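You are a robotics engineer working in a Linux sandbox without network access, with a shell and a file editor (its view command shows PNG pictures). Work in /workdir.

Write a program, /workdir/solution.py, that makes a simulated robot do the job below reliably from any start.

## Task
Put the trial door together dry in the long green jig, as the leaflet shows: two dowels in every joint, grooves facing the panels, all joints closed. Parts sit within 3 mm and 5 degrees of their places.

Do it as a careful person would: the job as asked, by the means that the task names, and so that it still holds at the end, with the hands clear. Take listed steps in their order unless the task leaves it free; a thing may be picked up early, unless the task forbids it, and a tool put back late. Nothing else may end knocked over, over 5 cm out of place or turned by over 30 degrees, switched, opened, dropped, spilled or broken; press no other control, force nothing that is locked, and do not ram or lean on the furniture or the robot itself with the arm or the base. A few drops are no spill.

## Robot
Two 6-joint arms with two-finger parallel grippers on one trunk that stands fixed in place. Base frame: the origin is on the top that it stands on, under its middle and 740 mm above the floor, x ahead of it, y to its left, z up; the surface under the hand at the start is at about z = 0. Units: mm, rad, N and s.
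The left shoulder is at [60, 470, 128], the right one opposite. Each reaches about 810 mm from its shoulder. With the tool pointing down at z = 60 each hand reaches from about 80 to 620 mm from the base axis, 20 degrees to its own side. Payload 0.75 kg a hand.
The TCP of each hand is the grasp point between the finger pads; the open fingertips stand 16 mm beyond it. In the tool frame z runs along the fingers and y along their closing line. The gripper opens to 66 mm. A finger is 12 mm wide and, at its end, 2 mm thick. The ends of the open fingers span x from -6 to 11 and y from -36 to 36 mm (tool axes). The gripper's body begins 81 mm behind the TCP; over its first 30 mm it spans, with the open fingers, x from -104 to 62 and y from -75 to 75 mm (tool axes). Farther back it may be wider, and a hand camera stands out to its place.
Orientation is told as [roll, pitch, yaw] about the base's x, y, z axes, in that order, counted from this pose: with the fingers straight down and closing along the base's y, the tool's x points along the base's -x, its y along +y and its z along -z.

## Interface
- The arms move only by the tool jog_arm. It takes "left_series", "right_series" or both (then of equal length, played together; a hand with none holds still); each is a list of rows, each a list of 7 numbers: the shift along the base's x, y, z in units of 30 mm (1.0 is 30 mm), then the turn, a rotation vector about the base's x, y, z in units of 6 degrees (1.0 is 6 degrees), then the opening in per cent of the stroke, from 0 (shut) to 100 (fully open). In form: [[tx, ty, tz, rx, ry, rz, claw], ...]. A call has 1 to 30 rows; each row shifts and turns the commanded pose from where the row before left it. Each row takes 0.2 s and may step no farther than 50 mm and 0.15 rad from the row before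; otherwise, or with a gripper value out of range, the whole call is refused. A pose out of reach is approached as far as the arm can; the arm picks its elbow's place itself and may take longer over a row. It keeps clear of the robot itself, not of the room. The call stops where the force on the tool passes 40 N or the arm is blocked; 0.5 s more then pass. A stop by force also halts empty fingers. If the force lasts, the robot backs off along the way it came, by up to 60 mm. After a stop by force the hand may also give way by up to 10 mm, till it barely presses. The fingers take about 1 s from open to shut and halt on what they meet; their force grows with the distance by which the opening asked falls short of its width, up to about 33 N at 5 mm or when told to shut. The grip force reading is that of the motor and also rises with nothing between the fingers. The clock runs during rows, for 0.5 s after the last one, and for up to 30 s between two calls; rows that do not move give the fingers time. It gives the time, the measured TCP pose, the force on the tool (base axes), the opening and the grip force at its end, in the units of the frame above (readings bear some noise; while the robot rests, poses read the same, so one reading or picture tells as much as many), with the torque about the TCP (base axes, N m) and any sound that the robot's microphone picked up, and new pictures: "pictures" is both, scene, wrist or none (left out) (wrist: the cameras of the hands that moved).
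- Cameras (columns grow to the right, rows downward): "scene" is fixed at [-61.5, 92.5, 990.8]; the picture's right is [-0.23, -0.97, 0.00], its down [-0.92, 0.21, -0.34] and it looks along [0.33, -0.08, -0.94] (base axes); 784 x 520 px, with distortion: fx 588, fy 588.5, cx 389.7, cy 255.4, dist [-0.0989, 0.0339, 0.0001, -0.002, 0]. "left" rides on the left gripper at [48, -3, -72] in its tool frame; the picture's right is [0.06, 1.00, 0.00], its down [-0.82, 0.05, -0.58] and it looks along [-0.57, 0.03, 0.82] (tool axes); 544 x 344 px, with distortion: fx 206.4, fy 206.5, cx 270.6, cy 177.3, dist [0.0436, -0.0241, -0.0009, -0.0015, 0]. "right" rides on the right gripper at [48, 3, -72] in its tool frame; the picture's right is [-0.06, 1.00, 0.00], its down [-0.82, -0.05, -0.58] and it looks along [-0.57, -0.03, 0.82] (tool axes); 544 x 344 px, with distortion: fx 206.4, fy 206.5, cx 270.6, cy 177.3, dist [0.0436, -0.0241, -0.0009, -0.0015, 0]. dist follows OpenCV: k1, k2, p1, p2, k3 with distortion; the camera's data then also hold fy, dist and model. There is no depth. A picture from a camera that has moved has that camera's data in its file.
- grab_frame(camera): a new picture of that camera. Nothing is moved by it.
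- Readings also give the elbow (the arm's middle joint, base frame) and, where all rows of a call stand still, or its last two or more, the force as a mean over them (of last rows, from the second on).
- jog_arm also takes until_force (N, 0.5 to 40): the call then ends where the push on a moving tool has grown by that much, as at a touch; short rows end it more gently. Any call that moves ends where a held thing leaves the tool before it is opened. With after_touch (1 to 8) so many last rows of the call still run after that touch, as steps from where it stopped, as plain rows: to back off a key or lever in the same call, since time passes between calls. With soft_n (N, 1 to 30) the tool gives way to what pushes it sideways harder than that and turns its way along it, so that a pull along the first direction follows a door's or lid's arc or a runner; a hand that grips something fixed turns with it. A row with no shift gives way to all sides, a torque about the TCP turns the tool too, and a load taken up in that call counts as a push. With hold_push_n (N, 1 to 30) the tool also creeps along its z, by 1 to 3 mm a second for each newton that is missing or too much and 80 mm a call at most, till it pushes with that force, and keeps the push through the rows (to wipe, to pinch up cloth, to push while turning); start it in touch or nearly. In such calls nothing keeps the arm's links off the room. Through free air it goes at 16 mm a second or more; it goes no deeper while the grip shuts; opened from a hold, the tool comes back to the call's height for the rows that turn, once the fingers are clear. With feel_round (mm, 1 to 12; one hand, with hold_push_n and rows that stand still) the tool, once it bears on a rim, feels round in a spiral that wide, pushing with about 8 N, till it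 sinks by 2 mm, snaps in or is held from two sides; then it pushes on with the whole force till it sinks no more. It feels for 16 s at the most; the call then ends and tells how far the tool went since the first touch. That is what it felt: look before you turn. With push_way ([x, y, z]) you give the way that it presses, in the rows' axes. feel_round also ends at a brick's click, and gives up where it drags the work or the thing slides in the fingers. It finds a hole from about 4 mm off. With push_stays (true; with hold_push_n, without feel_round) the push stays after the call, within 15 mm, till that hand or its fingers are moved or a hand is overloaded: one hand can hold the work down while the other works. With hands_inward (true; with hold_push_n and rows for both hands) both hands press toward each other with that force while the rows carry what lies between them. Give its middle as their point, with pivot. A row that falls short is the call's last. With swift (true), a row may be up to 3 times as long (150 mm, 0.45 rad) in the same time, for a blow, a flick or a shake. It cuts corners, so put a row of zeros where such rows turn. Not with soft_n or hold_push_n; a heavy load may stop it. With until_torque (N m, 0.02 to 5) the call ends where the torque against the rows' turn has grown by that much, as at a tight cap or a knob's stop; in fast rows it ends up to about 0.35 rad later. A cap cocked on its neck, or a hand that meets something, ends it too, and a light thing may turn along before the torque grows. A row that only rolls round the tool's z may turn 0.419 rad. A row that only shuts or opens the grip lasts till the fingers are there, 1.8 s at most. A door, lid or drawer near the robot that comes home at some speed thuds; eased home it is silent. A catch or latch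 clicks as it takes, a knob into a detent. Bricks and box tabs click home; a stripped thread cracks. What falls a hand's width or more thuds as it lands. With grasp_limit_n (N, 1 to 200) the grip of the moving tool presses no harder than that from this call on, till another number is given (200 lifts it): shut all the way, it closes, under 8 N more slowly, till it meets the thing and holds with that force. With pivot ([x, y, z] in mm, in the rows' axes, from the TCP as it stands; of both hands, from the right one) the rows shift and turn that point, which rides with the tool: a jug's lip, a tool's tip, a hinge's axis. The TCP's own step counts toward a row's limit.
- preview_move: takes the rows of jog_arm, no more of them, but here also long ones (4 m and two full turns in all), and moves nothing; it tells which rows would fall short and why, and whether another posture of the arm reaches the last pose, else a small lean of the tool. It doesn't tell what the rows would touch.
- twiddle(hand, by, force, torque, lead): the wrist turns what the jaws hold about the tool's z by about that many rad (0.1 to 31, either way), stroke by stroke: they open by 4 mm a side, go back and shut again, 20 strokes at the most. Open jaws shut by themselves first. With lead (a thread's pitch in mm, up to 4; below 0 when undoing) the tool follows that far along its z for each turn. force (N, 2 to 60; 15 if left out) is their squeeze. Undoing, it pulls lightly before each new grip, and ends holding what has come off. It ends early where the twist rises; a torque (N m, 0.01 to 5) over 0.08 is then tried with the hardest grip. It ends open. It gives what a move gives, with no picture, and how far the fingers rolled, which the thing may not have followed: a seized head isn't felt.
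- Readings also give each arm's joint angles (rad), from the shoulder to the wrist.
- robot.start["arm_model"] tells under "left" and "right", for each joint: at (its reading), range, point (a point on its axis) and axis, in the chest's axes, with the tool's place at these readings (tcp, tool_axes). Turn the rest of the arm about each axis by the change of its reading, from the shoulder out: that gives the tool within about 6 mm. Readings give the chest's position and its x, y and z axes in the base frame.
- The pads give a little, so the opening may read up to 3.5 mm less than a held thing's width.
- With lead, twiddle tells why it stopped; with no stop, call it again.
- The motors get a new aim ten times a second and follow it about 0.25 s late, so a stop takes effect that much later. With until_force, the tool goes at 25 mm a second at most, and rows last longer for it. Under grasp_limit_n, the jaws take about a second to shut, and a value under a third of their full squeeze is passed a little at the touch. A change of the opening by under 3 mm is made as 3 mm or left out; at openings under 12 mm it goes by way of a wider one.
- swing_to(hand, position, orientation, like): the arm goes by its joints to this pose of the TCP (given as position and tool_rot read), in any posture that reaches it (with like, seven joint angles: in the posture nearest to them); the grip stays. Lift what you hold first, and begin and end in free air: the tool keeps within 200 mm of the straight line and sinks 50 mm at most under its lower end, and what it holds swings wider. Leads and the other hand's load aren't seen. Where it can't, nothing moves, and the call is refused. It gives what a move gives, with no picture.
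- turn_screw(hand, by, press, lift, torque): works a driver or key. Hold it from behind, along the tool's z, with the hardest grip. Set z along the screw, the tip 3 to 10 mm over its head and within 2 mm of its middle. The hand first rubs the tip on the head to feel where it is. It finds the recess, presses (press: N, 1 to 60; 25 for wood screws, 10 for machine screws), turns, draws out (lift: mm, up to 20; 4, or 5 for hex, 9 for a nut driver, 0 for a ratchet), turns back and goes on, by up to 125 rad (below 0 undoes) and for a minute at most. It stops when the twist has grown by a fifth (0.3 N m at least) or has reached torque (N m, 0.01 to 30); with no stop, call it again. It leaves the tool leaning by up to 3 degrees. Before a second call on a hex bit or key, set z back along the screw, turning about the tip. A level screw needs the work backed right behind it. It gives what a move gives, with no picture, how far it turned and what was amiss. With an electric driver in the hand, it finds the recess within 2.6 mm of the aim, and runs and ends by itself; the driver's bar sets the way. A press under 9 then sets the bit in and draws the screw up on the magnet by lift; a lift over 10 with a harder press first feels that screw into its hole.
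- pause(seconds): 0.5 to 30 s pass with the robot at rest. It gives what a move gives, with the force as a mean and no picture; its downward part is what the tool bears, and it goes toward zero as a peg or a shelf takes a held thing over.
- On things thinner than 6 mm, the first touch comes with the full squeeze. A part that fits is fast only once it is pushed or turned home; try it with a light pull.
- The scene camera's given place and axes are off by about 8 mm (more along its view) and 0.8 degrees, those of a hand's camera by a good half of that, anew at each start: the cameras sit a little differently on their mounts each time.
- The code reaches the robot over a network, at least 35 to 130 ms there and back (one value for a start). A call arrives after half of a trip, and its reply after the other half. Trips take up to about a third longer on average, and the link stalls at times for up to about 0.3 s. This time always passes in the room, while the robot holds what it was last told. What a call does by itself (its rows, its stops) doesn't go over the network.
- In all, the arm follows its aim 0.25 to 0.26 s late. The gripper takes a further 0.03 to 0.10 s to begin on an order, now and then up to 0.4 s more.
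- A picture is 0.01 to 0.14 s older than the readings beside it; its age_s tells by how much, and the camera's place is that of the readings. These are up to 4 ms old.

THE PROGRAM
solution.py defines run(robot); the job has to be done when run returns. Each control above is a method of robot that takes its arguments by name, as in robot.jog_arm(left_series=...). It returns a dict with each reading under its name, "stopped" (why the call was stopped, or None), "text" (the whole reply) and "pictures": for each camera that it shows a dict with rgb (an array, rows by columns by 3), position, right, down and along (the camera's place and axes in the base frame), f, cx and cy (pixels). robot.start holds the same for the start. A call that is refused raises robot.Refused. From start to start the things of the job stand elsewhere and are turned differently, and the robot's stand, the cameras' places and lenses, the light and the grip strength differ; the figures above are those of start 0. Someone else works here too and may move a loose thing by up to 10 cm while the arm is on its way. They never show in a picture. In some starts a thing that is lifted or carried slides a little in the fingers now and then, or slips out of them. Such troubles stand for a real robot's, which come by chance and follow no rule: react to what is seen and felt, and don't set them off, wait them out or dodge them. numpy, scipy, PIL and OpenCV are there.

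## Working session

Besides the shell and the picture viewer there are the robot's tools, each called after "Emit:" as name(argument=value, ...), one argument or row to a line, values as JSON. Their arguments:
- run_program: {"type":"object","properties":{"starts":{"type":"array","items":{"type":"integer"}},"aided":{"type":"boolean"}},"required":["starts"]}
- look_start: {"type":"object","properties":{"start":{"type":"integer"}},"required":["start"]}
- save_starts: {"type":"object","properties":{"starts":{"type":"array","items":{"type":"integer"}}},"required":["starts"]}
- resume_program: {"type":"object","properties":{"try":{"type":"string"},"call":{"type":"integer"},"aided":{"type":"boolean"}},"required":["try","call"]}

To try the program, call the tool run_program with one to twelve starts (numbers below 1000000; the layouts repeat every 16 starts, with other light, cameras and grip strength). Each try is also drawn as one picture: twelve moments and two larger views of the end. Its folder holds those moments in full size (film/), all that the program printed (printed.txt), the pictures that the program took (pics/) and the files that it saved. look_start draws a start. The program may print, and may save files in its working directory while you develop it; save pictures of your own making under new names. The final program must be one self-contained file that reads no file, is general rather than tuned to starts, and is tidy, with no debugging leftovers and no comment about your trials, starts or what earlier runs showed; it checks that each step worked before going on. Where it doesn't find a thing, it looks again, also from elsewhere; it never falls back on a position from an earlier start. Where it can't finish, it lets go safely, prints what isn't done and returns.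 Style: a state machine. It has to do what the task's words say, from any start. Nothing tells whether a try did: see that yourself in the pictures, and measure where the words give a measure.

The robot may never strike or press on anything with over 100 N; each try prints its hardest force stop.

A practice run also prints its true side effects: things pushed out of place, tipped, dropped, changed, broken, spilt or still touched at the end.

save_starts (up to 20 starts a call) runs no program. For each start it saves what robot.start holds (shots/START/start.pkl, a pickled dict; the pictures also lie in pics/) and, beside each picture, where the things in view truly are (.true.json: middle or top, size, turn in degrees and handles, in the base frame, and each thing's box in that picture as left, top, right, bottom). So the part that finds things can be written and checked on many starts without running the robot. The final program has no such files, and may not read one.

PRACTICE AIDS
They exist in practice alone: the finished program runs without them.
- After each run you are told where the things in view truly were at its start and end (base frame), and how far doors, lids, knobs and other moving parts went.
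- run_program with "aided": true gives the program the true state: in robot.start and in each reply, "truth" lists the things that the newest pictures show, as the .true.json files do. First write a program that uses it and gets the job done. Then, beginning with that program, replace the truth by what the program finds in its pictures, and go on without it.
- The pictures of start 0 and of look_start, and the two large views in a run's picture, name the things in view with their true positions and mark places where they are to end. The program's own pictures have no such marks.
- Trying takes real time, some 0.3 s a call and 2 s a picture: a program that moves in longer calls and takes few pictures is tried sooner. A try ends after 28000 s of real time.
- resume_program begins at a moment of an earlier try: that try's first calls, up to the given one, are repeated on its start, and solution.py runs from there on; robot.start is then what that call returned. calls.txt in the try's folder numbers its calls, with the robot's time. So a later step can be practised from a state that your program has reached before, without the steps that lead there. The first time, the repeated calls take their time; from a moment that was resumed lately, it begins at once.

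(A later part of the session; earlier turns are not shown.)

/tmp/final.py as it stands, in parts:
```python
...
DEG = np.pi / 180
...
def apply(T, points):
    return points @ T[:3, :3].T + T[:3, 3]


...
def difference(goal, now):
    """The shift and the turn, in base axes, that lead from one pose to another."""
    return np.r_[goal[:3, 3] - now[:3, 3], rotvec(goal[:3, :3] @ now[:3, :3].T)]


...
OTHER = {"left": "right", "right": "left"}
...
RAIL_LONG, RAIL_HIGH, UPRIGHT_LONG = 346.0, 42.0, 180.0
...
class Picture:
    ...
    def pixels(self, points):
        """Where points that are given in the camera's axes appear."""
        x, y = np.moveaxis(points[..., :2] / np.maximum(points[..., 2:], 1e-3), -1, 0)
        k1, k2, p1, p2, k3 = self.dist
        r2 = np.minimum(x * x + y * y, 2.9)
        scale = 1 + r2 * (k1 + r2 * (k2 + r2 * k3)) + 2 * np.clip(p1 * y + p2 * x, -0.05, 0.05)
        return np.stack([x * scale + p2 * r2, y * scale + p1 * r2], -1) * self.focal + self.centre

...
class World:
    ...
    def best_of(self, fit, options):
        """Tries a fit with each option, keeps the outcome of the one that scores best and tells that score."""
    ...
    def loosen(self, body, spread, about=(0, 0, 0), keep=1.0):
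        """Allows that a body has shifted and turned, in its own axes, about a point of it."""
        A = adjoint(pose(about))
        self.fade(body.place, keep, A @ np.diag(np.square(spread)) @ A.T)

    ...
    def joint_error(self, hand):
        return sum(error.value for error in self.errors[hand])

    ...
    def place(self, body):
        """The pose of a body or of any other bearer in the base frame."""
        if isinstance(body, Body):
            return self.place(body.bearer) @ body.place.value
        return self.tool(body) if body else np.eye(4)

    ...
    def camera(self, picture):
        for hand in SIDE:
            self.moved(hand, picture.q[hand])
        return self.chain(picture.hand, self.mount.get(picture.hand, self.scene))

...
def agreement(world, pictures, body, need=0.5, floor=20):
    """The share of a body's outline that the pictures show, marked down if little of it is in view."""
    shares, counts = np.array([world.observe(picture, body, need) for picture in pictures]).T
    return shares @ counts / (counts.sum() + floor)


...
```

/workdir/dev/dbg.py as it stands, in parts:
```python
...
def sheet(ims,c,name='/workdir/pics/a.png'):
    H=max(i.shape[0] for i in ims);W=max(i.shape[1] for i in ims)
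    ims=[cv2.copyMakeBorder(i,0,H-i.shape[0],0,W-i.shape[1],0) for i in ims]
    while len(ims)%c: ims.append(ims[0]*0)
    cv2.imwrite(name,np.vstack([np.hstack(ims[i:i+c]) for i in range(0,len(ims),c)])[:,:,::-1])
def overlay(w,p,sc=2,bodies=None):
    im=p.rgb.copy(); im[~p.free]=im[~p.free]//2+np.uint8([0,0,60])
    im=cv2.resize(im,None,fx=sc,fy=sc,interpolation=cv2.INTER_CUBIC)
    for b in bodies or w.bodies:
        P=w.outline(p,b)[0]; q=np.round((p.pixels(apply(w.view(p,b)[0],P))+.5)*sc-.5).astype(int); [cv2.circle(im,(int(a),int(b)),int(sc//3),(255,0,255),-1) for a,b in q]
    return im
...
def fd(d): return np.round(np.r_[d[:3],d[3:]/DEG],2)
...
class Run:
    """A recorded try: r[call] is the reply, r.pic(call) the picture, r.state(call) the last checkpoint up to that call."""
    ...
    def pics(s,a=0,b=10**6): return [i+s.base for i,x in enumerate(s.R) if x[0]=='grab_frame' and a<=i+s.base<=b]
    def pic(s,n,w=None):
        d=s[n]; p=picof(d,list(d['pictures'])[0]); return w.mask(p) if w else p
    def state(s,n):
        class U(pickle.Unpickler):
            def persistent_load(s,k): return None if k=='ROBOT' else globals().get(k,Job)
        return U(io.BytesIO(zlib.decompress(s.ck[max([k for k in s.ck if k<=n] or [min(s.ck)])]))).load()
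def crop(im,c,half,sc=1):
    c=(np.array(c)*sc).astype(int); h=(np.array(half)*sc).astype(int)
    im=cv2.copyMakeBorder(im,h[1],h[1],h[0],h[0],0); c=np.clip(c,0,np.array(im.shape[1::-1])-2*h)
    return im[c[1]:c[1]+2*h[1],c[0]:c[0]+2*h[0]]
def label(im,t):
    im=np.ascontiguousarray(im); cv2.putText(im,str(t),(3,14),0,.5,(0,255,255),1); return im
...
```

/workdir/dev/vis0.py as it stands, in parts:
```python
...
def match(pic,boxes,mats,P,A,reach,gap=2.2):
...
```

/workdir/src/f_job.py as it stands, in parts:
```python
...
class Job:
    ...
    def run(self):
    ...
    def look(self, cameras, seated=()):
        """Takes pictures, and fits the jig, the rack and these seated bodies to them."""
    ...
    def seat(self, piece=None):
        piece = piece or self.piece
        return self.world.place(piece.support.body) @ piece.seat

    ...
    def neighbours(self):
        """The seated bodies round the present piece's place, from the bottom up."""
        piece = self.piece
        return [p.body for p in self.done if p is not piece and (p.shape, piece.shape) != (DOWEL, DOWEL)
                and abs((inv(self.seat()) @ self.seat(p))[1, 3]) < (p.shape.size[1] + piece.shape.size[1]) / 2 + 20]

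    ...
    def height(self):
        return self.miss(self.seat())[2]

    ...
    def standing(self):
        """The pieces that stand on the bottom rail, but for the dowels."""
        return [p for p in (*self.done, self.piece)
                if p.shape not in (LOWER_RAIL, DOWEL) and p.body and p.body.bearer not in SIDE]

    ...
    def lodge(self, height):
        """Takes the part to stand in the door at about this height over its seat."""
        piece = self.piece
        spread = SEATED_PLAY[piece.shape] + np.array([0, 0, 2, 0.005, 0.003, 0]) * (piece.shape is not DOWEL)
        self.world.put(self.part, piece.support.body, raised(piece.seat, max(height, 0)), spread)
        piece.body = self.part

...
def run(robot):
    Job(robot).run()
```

```bash
cd /workdir && cat > dev/gauge.py <<'EOF'
"""gauge.py run... : dowel height and upright lean from the check pictures"""
exec(open('/workdir/dev/dbg.py').read())
import re
def log(*a): pass
def save(*a): pass
for name in sys.argv[1:]:
    r=Run(name)
    for l in open(f'/workdir/runs/{name}/log.txt'):
        m=re.match(r'\[(\d+)\] CHECKPOINT check dowel in the (.*) t=',l)
        if not m: continue
        n=int(m[1]); j=r.state(n); w=j.world; ns=r.pics(n+1,n+2)
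        q=list(ns); j.rig.picture=lambda c: r.pic(q.pop(0),w)
        sup=j.piece.support
        w.loosen(sup.body,(0,0,0,0.01,0.01,0))
        pictures=j.look([OTHER[j.hand],j.hand],j.neighbours()); sc=[]
        def fit(h):
            j.lodge(h); s=agreement(w,pictures,j.part); sc.append(int(s*100)); return s
        w.best_of(fit,range(0,21,2))
        print(name,n,m[2],j.hand,'lean',apply(w.place(sup.body)-j.seat(sup),UPRIGHT_LONG*Z)[:2],round(sup.body.share,2),'h %.1f'%j.height(),sc,flush=True)
EOF
export OMP_NUM_THREADS=1 OPENBLAS_NUM_THREADS=1; (timeout 560 python3 dev/gauge.py 066_start96 066_start84 066_start85 066_start86 066_start89 > /tmp/o1.txt &  timeout 560 python3 dev/gauge.py 066_start90 066_start91 066_start92 066_start93 066_start94 066_start95 > /tmp/o2.txt; wait); cat /tmp/o1.txt /tmp/o2.txt | sed 's/066_start//'
```

```text
96 664 left stile left lean [ 0.06 -0.18] 0.92 h -0.4 [58, 47, 54, 50, 45, 46, 38, 42, 40, 39, 38]
96 718 left stile left lean [-0.17 -0.63] 0.97 h -0.1 [63, 51, 45, 46, 44, 42, 39, 41, 40, 40, 35]
96 778 muntin right lean [0.19 0.68] 0.99 h 0.2 [73, 69, 60, 58, 56, 53, 46, 55, 48, 50, 50]
96 827 muntin left lean [-2.08 -0.05] 0.77 h -0.0 [62, 51, 56, 55, 54, 55, 55, 57, 51, 54, 55]
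96 880 right stile right lean [ 0.28 -9.8 ] 0.92 h 1.7 [53, 61, 47, 47, 48, 45, 43, 43, 43, 40, 44]
96 894 right stile right lean [ 0.51 -9.04] 0.9 h 1.7 [37, 38, 36, 35, 31, 30, 32, 33, 33, 30, 36]
96 908 right stile right lean [ -0.13 -10.83] 0.83 h 1.6 [57, 60, 48, 47, 46, 45, 43, 42, 40, 43, 46]
96 922 right stile right lean [ 0.02 -9.13] 0.87 h 1.7 [50, 59, 38, 48, 44, 43, 40, 41, 46, 41, 43]
96 936 right stile right lean [-0.1 -9.5] 0.88 h 1.7 [43, 55, 44, 44, 45, 44, 43, 40, 39, 41, 41]
96 952 right stile right lean [ 0.18 -7.77] 0.92 h 1.8 [45, 51, 43, 41, 37, 33, 35, 37, 36, 31, 37]
96 966 right stile right lean [ -0.25 -11.34] 0.84 h 1.8 [50, 57, 42, 41, 44, 45, 44, 41, 38, 40, 42]
84 633 left stile left lean [-0.   -0.47] 0.76 h 1.4 [50, 56, 40, 38, 38, 32, 32, 31, 30, 29, 27]
84 674 left stile left lean [ 0.34 -0.03] 0.79 h 0.2 [67, 52, 41, 41, 42, 37, 35, 32, 32, 32, 36]
84 725 muntin left lean [-0.18 -0.14] 0.74 h 0.1 [70, 55, 53, 48, 50, 49, 48, 49, 51, 50, 55]
84 773 muntin right lean [-0.71  0.72] 0.78 h 0.3 [67, 67, 58, 56, 52, 49, 47, 43, 43, 45, 45]
84 817 right stile right lean [-0.28  0.08] 0.84 h 1.3 [61, 65, 56, 47, 47, 43, 39, 40, 37, 40, 39]
84 860 right stile right lean [-0.56 -0.29] 0.84 h 0.2 [61, 57, 46, 44, 43, 37, 37, 36, 35, 37, 36]
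85 667 left stile left lean [ 0.52 -1.32] 0.9 h 0.2 [58, 51, 43, 42, 41, 38, 36, 36, 36, 40, 38]
85 711 left stile left lean [-0.13 -0.85] 0.93 h -0.1 [55, 42, 39, 36, 35, 36, 34, 34, 33, 35, 35]
85 764 muntin left lean [ 0.67 -1.65] 0.9 h 0.3 [66, 61, 55, 51, 51, 47, 44, 41, 38, 44, 38]
85 807 muntin left lean [ 0.77 -0.83] 0.91 h -0.2 [64, 48, 50, 44, 39, 41, 40, 41, 38, 41, 40]
85 868 right stile right lean [0.19 0.71] 0.77 h 0.1 [53, 53, 47, 45, 42, 40, 40, 40, 37, 40, 33]
85 919 right stile right lean [-0.06 -0.63] 0.82 h 1.6 [59, 63, 55, 42, 36, 32, 29, 25, 27, 27, 24]
86 644 left stile left lean [-0.58 -0.2 ] 0.74 h 1.5 [53, 57, 46, 44, 38, 36, 38, 35, 32, 34, 37]
86 686 left stile left lean [-0.24  0.29] 0.93 h 0.1 [59, 45, 42, 37, 36, 37, 32, 29, 30, 29, 33]
86 747 muntin left lean [0.29 0.69] 0.8 h 0.3 [63, 63, 53, 48, 47, 47, 52, 43, 42, 44, 41]
86 789 muntin left lean [ 0.51 -0.83] 0.84 h 0.0 [67, 54, 50, 49, 46, 51, 50, 48, 48, 50, 50]
86 832 right stile right lean [-0.05 -1.68] 0.83 h 1.6 [53, 58, 50, 53, 41, 37, 39, 35, 34, 28, 34]
86 875 right stile right lean [ 0.45 -0.78] 0.89 h 0.6 [62, 61, 56, 41, 38, 40, 37, 34, 37, 38, 40]
89 669 left stile left lean [-0.13 -0.34] 0.76 h 1.7 [54, 56, 45, 41, 42, 39, 40, 40, 42, 42, 45]
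89 710 left stile left lean [-0.09  0.06] 0.91 h 0.3 [68, 57, 55, 49, 48, 44, 48, 46, 49, 48, 50]
89 750 muntin left lean [0.3  0.91] 0.73 h 0.1 [59, 49, 52, 44, 42, 42, 38, 38, 43, 42, 41]
89 799 muntin right lean [0.72 1.1 ] 0.95 h 1.6 [65, 66, 56, 54, 48, 46, 46, 47, 47, 50, 49]
89 843 right stile right lean [ 0.28 -0.6 ] 0.78 h 1.6 [56, 65, 55, 45, 43, 46, 41, 40, 40, 33, 37]
89 895 right stile right lean [0.25 0.64] 0.94 h 1.4 [64, 67, 50, 46, 45, 45, 47, 41, 43, 37, 36]
90 617 left stile left lean [0.03 0.1 ] 0.91 h -0.0 [55, 52, 53, 46, 43, 40, 38, 39, 37, 37, 37]
90 665 left stile left lean [0.03 0.49] 0.93 h 0.0 [59, 47, 42, 39, 39, 39, 34, 32, 34, 34, 32]
90 719 muntin left lean [-0.48  1.05] 0.8 h -0.0 [72, 61, 58, 57, 55, 55, 53, 54, 56, 54, 52]
90 769 muntin right lean [0.35 1.88] 0.88 h 1.4 [57, 59, 46, 44, 42, 43, 39, 41, 40, 40, 37]
90 822 right stile right lean [-0.28 -4.3 ] 0.91 h 0.8 [63, 63, 46, 47, 49, 55, 46, 44, 40, 38, 43]
90 868 right stile right lean [-1.2  -2.28] 0.78 h 1.6 [62, 63, 60, 46, 45, 40, 37, 37, 36, 38, 36]
91 668 left stile left lean [-0.58  1.72] 0.78 h 0.2 [61, 53, 48, 44, 42, 40, 39, 36, 36, 35, 36]
91 713 left stile left lean [-0.53  0.81] 0.92 h 0.1 [47, 37, 44, 39, 36, 32, 32, 30, 28, 31, 28]
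91 762 muntin left lean [ 0.42 -0.23] 0.77 h 1.2 [63, 64, 54, 54, 52, 50, 43, 43, 42, 45, 38]
91 813 muntin left lean [ 0.7  -1.43] 0.79 h 1.7 [58, 62, 50, 52, 53, 48, 44, 47, 41, 42, 37]
91 858 right stile right lean [-0.21  1.21] 0.78 h -0.1 [64, 60, 48, 48, 48, 45, 38, 35, 36, 37, 44]
91 904 right stile right lean [-0.21  0.88] 0.7 h 0.5 [65, 62, 58, 47, 43, 43, 39, 37, 33, 35, 37]
92 611 left stile left lean [-0.76 -0.88] 0.91 h 1.5 [58, 63, 52, 51, 44, 43, 40, 44, 43, 38, 41]
92 656 left stile left lean [-0.41 -0.47] 0.92 h 0.0 [60, 51, 39, 38, 36, 31, 32, 34, 30, 29, 30]
92 701 muntin left lean [ 0.15 -2.01] 0.88 h 1.4 [66, 68, 56, 52, 52, 50, 41, 42, 39, 39, 34]
92 746 muntin left lean [ 0.58 -1.02] 0.86 h 0.1 [68, 53, 50, 46, 45, 46, 46, 41, 39, 41, 38]
92 790 right stile right lean [-0.18 -1.65] 0.84 h 0.3 [57, 55, 45, 43, 38, 36, 32, 36, 34, 32, 32]
92 842 right stile right lean [ 0.12 -0.58] 0.93 h 0.3 [66, 60, 53, 44, 41, 43, 41, 43, 47, 36, 36]
93 627 left stile left lean [0.18 0.25] 0.73 h 1.6 [55, 60, 50, 40, 36, 38, 36, 36, 32, 31, 30]
93 674 left stile left lean [0.31 0.41] 0.95 h 0.1 [66, 55, 47, 48, 43, 38, 38, 37, 35, 35, 36]
93 716 muntin left lean [0.78 0.12] 0.64 h 0.2 [66, 64, 57, 53, 46, 45, 42, 41, 40, 39, 34]
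93 766 muntin right lean [-0.14  0.71] 0.9 h 1.7 [62, 66, 56, 56, 51, 47, 48, 46, 48, 46, 45]
93 810 right stile right lean [0.18 0.32] 0.92 h 0.2 [59, 54, 50, 47, 43, 42, 41, 40, 40, 38, 43]
93 852 right stile right lean [ 0.04 -0.11] 0.78 h 3.9 [46, 44, 48, 40, 43, 39, 38, 37, 40, 38, 39]
94 631 left stile left lean [-0.06 -0.11] 0.87 h 1.4 [50, 53, 47, 42, 42, 38, 35, 33, 33, 35, 31]
94 684 left stile left lean [-0.6   0.56] 0.91 h 0.0 [60, 45, 37, 38, 36, 34, 31, 33, 33, 33, 33]
94 731 muntin left lean [ 0.05 -0.85] 0.75 h 0.4 [62, 62, 50, 50, 45, 43, 41, 39, 39, 37, 33]
94 778 muntin left lean [-0.01 -0.82] 0.77 h -0.4 [72, 55, 57, 53, 56, 47, 51, 45, 42, 43, 38]
94 822 right stile right lean [0.48 1.71] 0.89 h 0.4 [62, 57, 48, 46, 45, 44, 40, 39, 37, 37, 38]
94 875 right stile right lean [-0.16  0.99] 0.85 h 0.2 [68, 54, 57, 51, 43, 42, 45, 38, 39, 35, 36]
95 692 left stile left lean [-0.67  0.19] 0.93 h 0.1 [61, 55, 56, 49, 45, 43, 42, 39, 35, 34, 36]
95 735 left stile left lean [-0.66  0.33] 0.89 h -0.0 [59, 52, 41, 41, 37, 36, 33, 32, 35, 35, 33]
95 777 muntin left lean [-0.22  0.97] 0.69 h -0.0 [64, 49, 54, 48, 46, 46, 41, 41, 41, 39, 40]
95 820 muntin right lean [-0.12 -0.22] 0.91 h 0.5 [67, 63, 53, 54, 52, 51, 44, 46, 46, 45, 43]
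95 873 right stile right lean [-0.26 -0.54] 0.84 h 0.2 [51, 48, 49, 39, 38, 36, 34, 34, 31, 33, 34]
95 919 right stile right lean [-0.21 -0.54] 0.8 h 0.4 [64, 62, 60, 46, 41, 38, 34, 34, 34, 39, 42]
```

```bash
cd /workdir && dev/lr 066_start90 790 935 150 | grep -v nudge | grep -v "look \["; export OMP_NUM_THREADS=1 OPENBLAS_NUM_THREADS=1; (timeout 500 python3 dev/gauge.py 059_start7{2,3,5,6,7,8} > /tmp/o3.txt &  timeout 500 python3 dev/gauge.py 059_start79 059_start8{0,1,2,3,7} > /tmp/o4.txt; wait); cat /tmp/o3.txt /tmp/o4.txt | sed 's/059_start//; s/ \[[0-9, ]*\]$//' | awk '{printf "%s%s", $0, (NR%2? "   |   " : "\n")}'
```

```text
[791] wider 42.0 5 0.81
[791] look load 0.64
[791] held [-0.05 0.34 -0.43 -0.18 -0. -0. ]
[791] ## poise dowel in the right stile t=1899
[796] wider 118.0 25 0.94
[796] look load 0.8
[796] align [-0.04 -0.5 -0. -1.04 0.14 -0.09]
[800] look load 0.85
[800] align [-0.04 -0.58 -0. -1.09 0.18 -0.14]
[800] ## lower dowel in the right stile t=1909
[801] lower [ 1.11 -0.35 19.79 -0.98 -0.01 -0.24] [ 0.18 -0.5 2.73]
[802] lower () [ 1.15 -0.36 17.28 -1.06 0.08 -0.25] [1.68 2.11 8.92]
[802] ## push dowel in the right stile t=1914
[804] ## release dowel in the right stile t=1917
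[806] ## press dowel in the right stile t=1920
[809] over right -12.6 [ 0.44 -0.22 23.97] [6.01 8.32 2.97]
[811] touch right -12.6 12.6 [-0.18 0.19 20.19]
[812] press 10 [0.8 1.1] r [-0.38 -1.01 15.44] [-0. 0. 4.]
[813] press 10 [0.8 1.1] r [-0.65 0.98 12.21] [1. 2. 9.]
[814] press 14 [0.8 1.1] r [-0.31 0.11 8.16] [-2. -3. 8.]
[815] press 14 [0.8 1.1] r [-0.29 -0.06 4.95] [-2. -2. 9.]
[816] press 18 [0.8 1.1] r [-0.06 0.65 0.03] [ 3. 4. 16.]
[817] press 18 [0.8 1.1] r [-1.21 0.62 -0.15] [ 4. 8. 23.]
[819] left at [-0.56 0.59 0.09] 12.6
[822] ## check dowel in the right stile t=1977
[824] look door 0.84
[824] RESULT dowel in the right stile [-0.25 -0.41 0.76 0.61 -0.37 -0.01] 0.84 -0.4
[824] ## choose dowel in the right stile t=1977
[824] grip right 11 0 0 4.7 67
[824] ## reach dowel in the right stile t=1977
[828] look part 0.82
[828] ## grasp dowel in the right stile t=1994
[831] width 4.4 33.3
[831] ## hoist dowel in the right stile t=2000
[834] look load 0.62
[834] held 55 [-0.03 1.81 -0. 0.48 0.04 0. ]
[834] ## carry dowel in the right stile t=2004
[836] watch left 250 45 72 12
[840] look load 0.93
[840] held [-0.08 1.93 -0.41 0.61 0.02 0. ]
[840] ## poise dowel in the right stile t=2020
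[843] look load 0.83
[843] align [-0.06 -0.46 0.13 -1.26 0.13 -0.15]
[843] ## lower dowel in the right stile t=2022
[844] lower [ 0.67 -0.16 19.5 -1.22 0.13 -0.15] [-4.24 -5.73 -1.24]
[845] lower () [ 0.88 -0.01 19.29 -1.23 0.14 -0.15] [-0.39 -0.4 5.85]
[846] lower (1.2, 1.2, 0.0) [ 1.91 -0.03 16.7 -1.59 0.39 -0.22] [1. 0.13 6.56]
[846] ## push dowel in the right stile t=2034
[848] ## release dowel in the right stile t=2036
[850] ## press dowel in the right stile t=2040
[853] over right 12.6 [-1.47 0.48 24.69] [1.15 0.87 3.94]
[856] touch right 12.6 12.6 [ 0.26 -0.14 21.5 ]
[857] press 10 [0.8 1.1] r [-0.61 -0.49 15.31] [-2. -3. 2.]
[858] press 10 [0.8 1.1] r [ 0.19 0.55 14. ] [ 2. 2. 10.]
[859] press 14 [0.8 1.1] r [-0.27 0.25 12.5 ] [ 1. 0. 12.]
[860] press 18 [0.8 1.1] r [-0.4 0.69 9.41] [ 2. 1. 18.]
[861] press 21 [0.8 1.1] r [0.24 0.2 2.5 ] [ 1. 1. 17.]
[862] press 21 [0.8 1.1] r [-0.4 -0.26 -0.35] [ 1. 1. 20.]
[863] press 21 [0.8 1.1] r [-0.51 0.34 -0.19] [ 3. 5. 28.]
[865] left at [-0.84 0.24 0.18] 12.8
[868] ## check dowel in the right stile t=2105
[870] look door 0.85
[870] RESULT dowel in the right stile [-0.13 0.24 0.42 -0.38 -0.2 -0. ] 0.85 -0.9
[870] ## choose dowel in the right stile t=2105
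[870] grip right 20 0 21 13.8 38
[870] grip right 20 0 24 13.6 45
[870] grip right 20 0 27 13.5 51
[870] ## reach top rail t=2105
[874] look part 0.99
[874] ## grasp top rail t=2121
[877] width 11.1 33.0
[877] ## hoist top rail t=2128
[880] look load 0.96
[880] tops [array([0., 0., 0.]), array([0., 0., 0.]), array([0., 0., 0.])]
[880] held 130 [-0.02 -0.31 0.33 -0.11 -0.08 -0.15]
[880] ## carry top rail t=2132
[883] watch left 180 12 72 12
[886] wider 346.0 5 0.88
[886] look load 0.88
[886] tops [array([-2.33, -0.14, 0.01]), array([ 1.34, 0.17, -0.02]), array([ 0.68, 1.17, -0.21])]
[886] watch left 150 57 48 34
[889] wider 42.0 25 0.58
[889] wider 42.0 5 0.73
[889] wider 118.0 25 0.86
[889] look load 0.96
[889] tops [array([-5.75, -0.17, -0.05]), array([ 2.28, 0.19, -0. ]), array([ 1.23, 0.85, -0.12])]
[889] held [ 0.22 -0.25 -2.56 -0.63 -0.26 -0.14]
[889] ## poise top rail t=2156
[892] wider 42.0 25 0.85
[892] look load 0.87
[892] tops [array([-5.79, -0.18, -0.05]), array([1.73, 0.18, 0.02]), array([ 1.45, 0.57, -0.1 ])]
[892] align [-0.28 -0.76 -0.46 -0.2 -0.34 0.01]
[896] look load 0.92
[896] tops [array([-5.64, -0.17, -0.04]), array([1.46, 0.17, 0.03]), array([ 1.39, 0.38, -0.08])]
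[896] align [ 0.63 -0.21 -0.15 -0.01 -0.44 -0.05]
[899] look load 0.92
[899] tops [array([-5.93, -0.17, -0.05]), array([1.1 , 0.14, 0.05]), array([ 1.38, 0.27, -0.07])]
[899] align [ 0.76 0.05 0. 0.09 -0.33 0.01]
[902] look load 0.91
[902] tops [array([-6.23, -0.16, -0.06]), array([0.88, 0.14, 0.07]), array([ 1.46, 0.19, -0.06])]
[902] align [ 0.06 -0.04 -1.26 0.04 -0.06 0.04]
[902] ## lower top rail t=2172
[903] lower [ 1.12 0.1 12.67 0.18 -0.12 -0.03] [-1.49 -3.64 0.89]
[904] lower () [ 2.14 0.11 11. 0.04 -0.1 -0.13] [-4.64 -8.13 2.25]
[904] ## push top rail t=2178
[905] pushed [-0. -0.11 10.94 -0.15 -0.14 -0.13] [-0.1 -0.03 10.94] [ 3. 3.41 12.98]
[908] wider 42.0 25 0.55
[908] look load 0.92
[908] tops [array([ 0.31, -0.17, 0.09]), array([0.63, 0.15, 0.08]), array([ 0.95, 0.14, -0.03])]
[908] seen [-0.34 0.33 11.27 0.46 -0.08 -0.12]
[908] ## release top rail t=2185
[910] ## check top rail t=2190
[910] watch right 180 45 72 12
[912] watch left 180 12 72 12
[915] wider 118.0 25 0.88
[915] look door 0.9
[915] RESULT top rail [ 0.69 -0.5 9.64 0.52 -0. -0.07] 0.9 5.6
[915] ## press top rail t=2204
[925] touch both (array([ 0.18, -1.11, 2.22]), array([ 4.94, -5.9 , 3.97])) (array([0.44, 0.03, 3.35]), array([ 1.54, 0.59, 10.57]))
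[928] press 10 [0. 1.6] l [-0.28 -1.17 9.09] [-0. -0. 7.] r [-0.43 -1.13 10.53] [-1. -0. 12.]
[931] press 10 [0. 1.6] l [ 0.19 -0.46 7.45] [ 2. -3. 11.] r [-0.58 -0.89 10.38] [-4. -5. 8.]
[934] press 14 [0. 1.6] l [0.57 0.66 5.71] [ 0. -1. 15.] r [ 0.71 0.01 10.19] [ 0. -1. 13.]
72 692 left stile left lean [-0.33  1.61] 0.77 h 0.4   |   72 735 left stile left lean [0.21 0.48] 0.92 h 0.0
72 779 muntin left lean [0.04 0.29] 0.78 h 0.3   |   72 827 muntin left lean [ 0.36 -0.35] 0.81 h -0.2
72 873 right stile right lean [-0.85 -0.05] 0.75 h 1.5   |   72 921 right stile right lean [-1.28 -0.11] 0.9 h 0.3
73 747 left stile left lean [-0.39 -0.21] 0.79 h 1.6   |   73 789 left stile left lean [-0.25 -0.44] 0.9 h 0.3
73 831 muntin left lean [-1.11 -0.2 ] 0.79 h 0.1   |   73 874 muntin right lean [-0.57  0.92] 0.8 h 0.1
73 924 right stile right lean [-0.12 -0.25] 0.82 h 0.3   |   73 969 right stile right lean [ 0.16 -0.52] 0.85 h 1.6
75 616 left stile left lean [-0.37  1.12] 0.79 h 0.1   |   75 663 left stile left lean [0.31 0.28] 0.94 h -0.3
75 713 muntin left lean [-0.23 -0.14] 0.77 h 0.5   |   75 769 muntin left lean [ 0.05 -1.72] 0.84 h -0.2
75 820 right stile right lean [-0.61  0.62] 0.76 h 1.4   |   75 869 right stile right lean [-0.65  2.88] 0.9 h -0.0
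76 711 left stile left lean [ 0.01 -0.63] 0.74 h 1.4   |   76 755 left stile left lean [-0.46 -0.41] 0.92 h -0.4
76 798 muntin left lean [ 0.42 -1.44] 0.75 h 0.3   |   76 858 muntin left lean [ 0.15 -0.59] 0.73 h -0.3
76 901 right stile right lean [0.52 1.55] 0.77 h 0.1   |   76 952 right stile right lean [1.46 1.31] 0.9 h 1.6
77 607 left stile left lean [-0.48 -0.53] 0.94 h -0.3   |   77 654 left stile left lean [-0.12 -0.14] 0.91 h 0.0
77 700 muntin left lean [-1.04  0.68] 0.9 h -0.2   |   77 745 muntin right lean [-0.61  0.49] 0.89 h 1.4
77 797 right stile right lean [-1.26 -2.63] 0.89 h 0.3   |   77 840 right stile right lean [-1.38 -0.44] 0.78 h 1.3
78 604 left stile left lean [-0.18  0.23] 0.79 h 0.3   |   78 658 left stile left lean [-0.17 -0.33] 0.95 h 0.0
78 710 muntin left lean [-0.14  0.78] 0.73 h 1.3   |   78 756 muntin left lean [ 0.59 -0.55] 0.85 h -0.1
78 804 right stile right lean [-0.16  0.99] 0.81 h 1.6   |   78 852 right stile right lean [-0.23  0.79] 0.83 h 1.4
79 678 left stile left lean [-0.67  0.41] 0.77 h 1.6   |   79 727 left stile left lean [-0.46  0.18] 0.76 h 0.2
79 770 muntin left lean [-0.6   0.82] 0.78 h 0.1   |   79 825 muntin right lean [-0.72  0.59] 0.8 h 1.7
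79 869 right stile right lean [-0.24 -0.18] 0.85 h 1.7   |   79 917 right stile right lean [-0.25 -0.82] 0.79 h 1.6
80 684 left stile left lean [-0.18 -1.24] 0.95 h 0.2   |   80 733 left stile left lean [-0.19 -0.37] 0.91 h -0.1
80 803 muntin right lean [0.86 3.63] 0.79 h -0.2   |   80 850 muntin left lean [0.61 0.78] 0.79 h 0.1
80 901 right stile right lean [-1.48  0.01] 0.85 h 1.6   |   80 945 right stile right lean [-0.99 -1.86] 0.78 h 1.5
81 664 left stile left lean [-0.28  0.8 ] 0.72 h 0.3   |   81 707 left stile left lean [ 0.03 -0.01] 0.86 h 0.1
81 751 muntin left lean [ 0.7  -1.53] 0.86 h 2.1   |   81 799 muntin left lean [-0.39 -1.64] 0.82 h -0.0
81 844 right stile right lean [-0.53 -1.05] 0.73 h -0.1   |   81 895 right stile right lean [-0.4  -1.24] 0.84 h 1.6
82 664 left stile left lean [-0.46 -0.38] 0.76 h 1.7   |   82 706 left stile left lean [-0.46  0.09] 0.89 h 0.1
82 748 muntin left lean [-0.82  0.42] 0.71 h 0.1   |   82 795 muntin right lean [0.48 1.47] 0.79 h 1.3
82 842 right stile right lean [-0.2  -1.11] 0.88 h 1.4   |   82 891 right stile right lean [ 0.13 -0.87] 0.81 h 1.6
83 687 left stile left lean [ 0.13 -0.17] 0.89 h 0.3   |   83 732 left stile left lean [-0.72 -0.42] 0.89 h -0.1
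83 781 muntin right lean [-0.7   0.84] 0.89 h 0.3   |   83 833 muntin left lean [-1.05  0.54] 0.8 h 4.0
83 884 right stile right lean [-0.38 -0.08] 0.84 h 3.8   |   83 933 right stile right lean [-0.21 -0.38] 0.87 h 1.5
87 651 left stile left lean [ 0.09 -0.46] 0.85 h 0.1   |   87 693 left stile left lean [ 0.08 -0.61] 0.92 h -0.0
87 738 muntin left lean [0.2  0.18] 0.81 h 0.2   |   87 785 muntin left lean [ 0.18 -0.75] 0.86 h 0.0
87 835 right stile right lean [-0.33  3.79] 0.81 h 1.9   |   87 884 right stile right lean [-0.31  0.67] 0.78 h 1.4
```

```bash
cd /workdir && cat > /tmp/v3.py <<'EOF'
exec(open('/workdir/dev/dbg.py').read())
r=Run(sys.argv[1]); ims=[]
for n in map(int,sys.argv[2:]):
    j=r.state(n+1); w=j.world; p=r.pic(n,w)
    c=p.pixels(apply(inv(w.camera(p)[0]),apply(j.seat(),-70*Z)[None]))[0]
    raw=cv2.resize(p.rgb,None,fx=4,fy=4,interpolation=cv2.INTER_CUBIC)
    ims+=[label(crop(raw,c,(60,110),4)[::-1,::-1],n)]
sheet(ims,3)
EOF
python3 /tmp/v3.py 066_start96 854 881 967
```

```text
(no output)
```

View /workdir/pics/a.png

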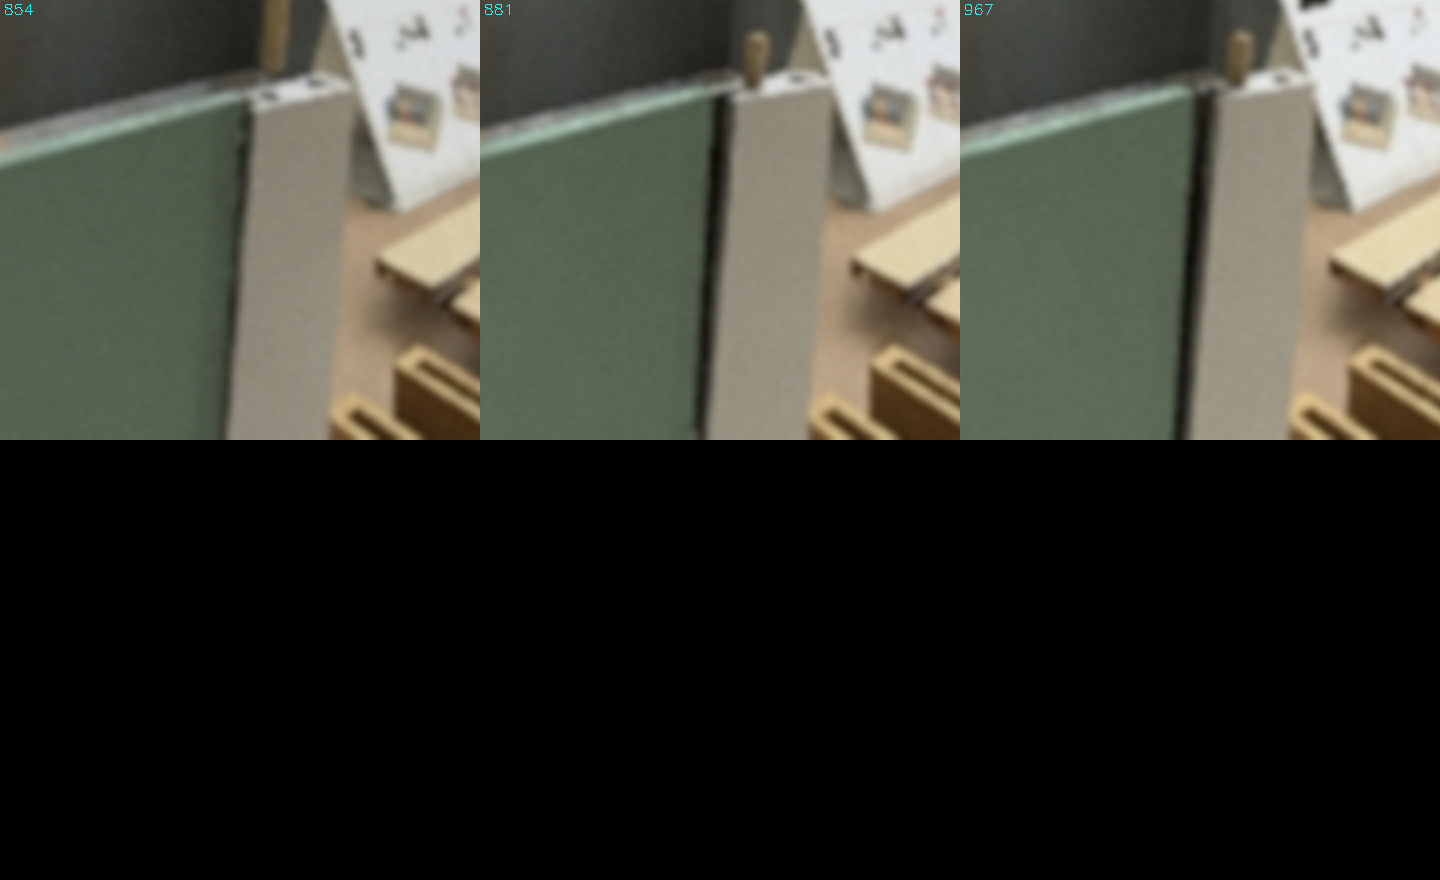

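```bash
cd /workdir && cat > /tmp/v4.py <<'EOF'
exec(open('/workdir/dev/dbg.py').read())
def log(*a): print(*a)
def save(*a): pass
r=Run(sys.argv[1]); n=int(sys.argv[2]); ims=[]
for k in (855,861,n+2):
    j=r.state(k); w=j.world; print(k,[(p.name,apply(w.place(p.body)-j.seat(p),UPRIGHT_LONG*Z)) for p in j.standing()], w.joint_error('right')/DEG, w.joint_error('left')/DEG)
for loose in (0,0.01):
    j=r.state(n); w=j.world; q=r.pics(n+1,n+2); j.rig.picture=lambda c: r.pic(q.pop(0),w); sup=j.piece.support
    w.loosen(sup.body,(0,0,0,loose,loose,0)); j.lodge(0)
    pictures=j.look([OTHER[j.hand],j.hand],j.neighbours() if loose else [])
    print(apply(w.place(sup.body)-j.seat(sup),UPRIGHT_LONG*Z), fd(difference(w.place(sup.body),j.seat(sup))), w.joint_error('right')/DEG, w.joint_error('left')/DEG)
    for p in pictures:
        c=p.pixels(apply(inv(w.camera(p)[0]),apply(j.seat(sup),170*Z)[None]))[0]
        ims.append(crop(overlay(w,p,3),c,(130,85),3))
sheet(ims,2)
EOF
python3 /tmp/v4.py 066_start96 880
```

```text
855 [('right stile', array([-2.05, -4.58, -0.32])), ('right panel', array([-6.25,  0.74,  0.56])), ('muntin', array([0., 0., 0.])), ('left panel', array([0., 0., 0.])), ('left stile', array([0., 0., 0.]))] [ 0.96 -0.33  0.3  -0.36 -2.57  0.94] [-2.17 -0.83  0.66  3.46  1.03  0.21]
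861 [('right stile', array([-2.05, -4.58, -0.32])), ('right panel', array([-6.25,  0.74,  0.56])), ('muntin', array([0., 0., 0.])), ('left panel', array([0., 0., 0.])), ('left stile', array([0., 0., 0.]))] [ 0.93 -0.33  0.3  -0.32 -2.64  0.99] [-2.17 -0.83  0.66  3.46  1.03  0.2 ]
882 [('right stile', array([ 0.18, -6.51, -0.42])), ('right panel', array([-4.23, -1.59,  0.77])), ('muntin', array([0., 0., 0.])), ('left panel', array([0., 0., 0.])), ('left stile', array([0., 0., 0.]))] [ 0.97 -0.34  0.32 -0.36 -2.6   1.03] [-2.22 -0.83  0.68  3.45  1.11  0.23]
  look [0.7  0.75]
[-2.05 -4.59 -0.32] [ 0.   -0.07 -0.25  1.44 -0.65  0.1 ] [ 0.91 -0.32  0.32 -0.31 -2.6   0.97] [-2.16 -0.83  0.66  3.46  1.03  0.2 ]
  look [0.7  0.75 0.   0.92 0.75]
[ 0.32 -9.67 -0.49] [ 0.04 -0.07 -0.24  3.06  0.09  0.09] [ 0.98 -0.33  0.31 -0.36 -2.6   1.04] [-2.22 -0.79  0.64  3.45  0.98  0.23]
```

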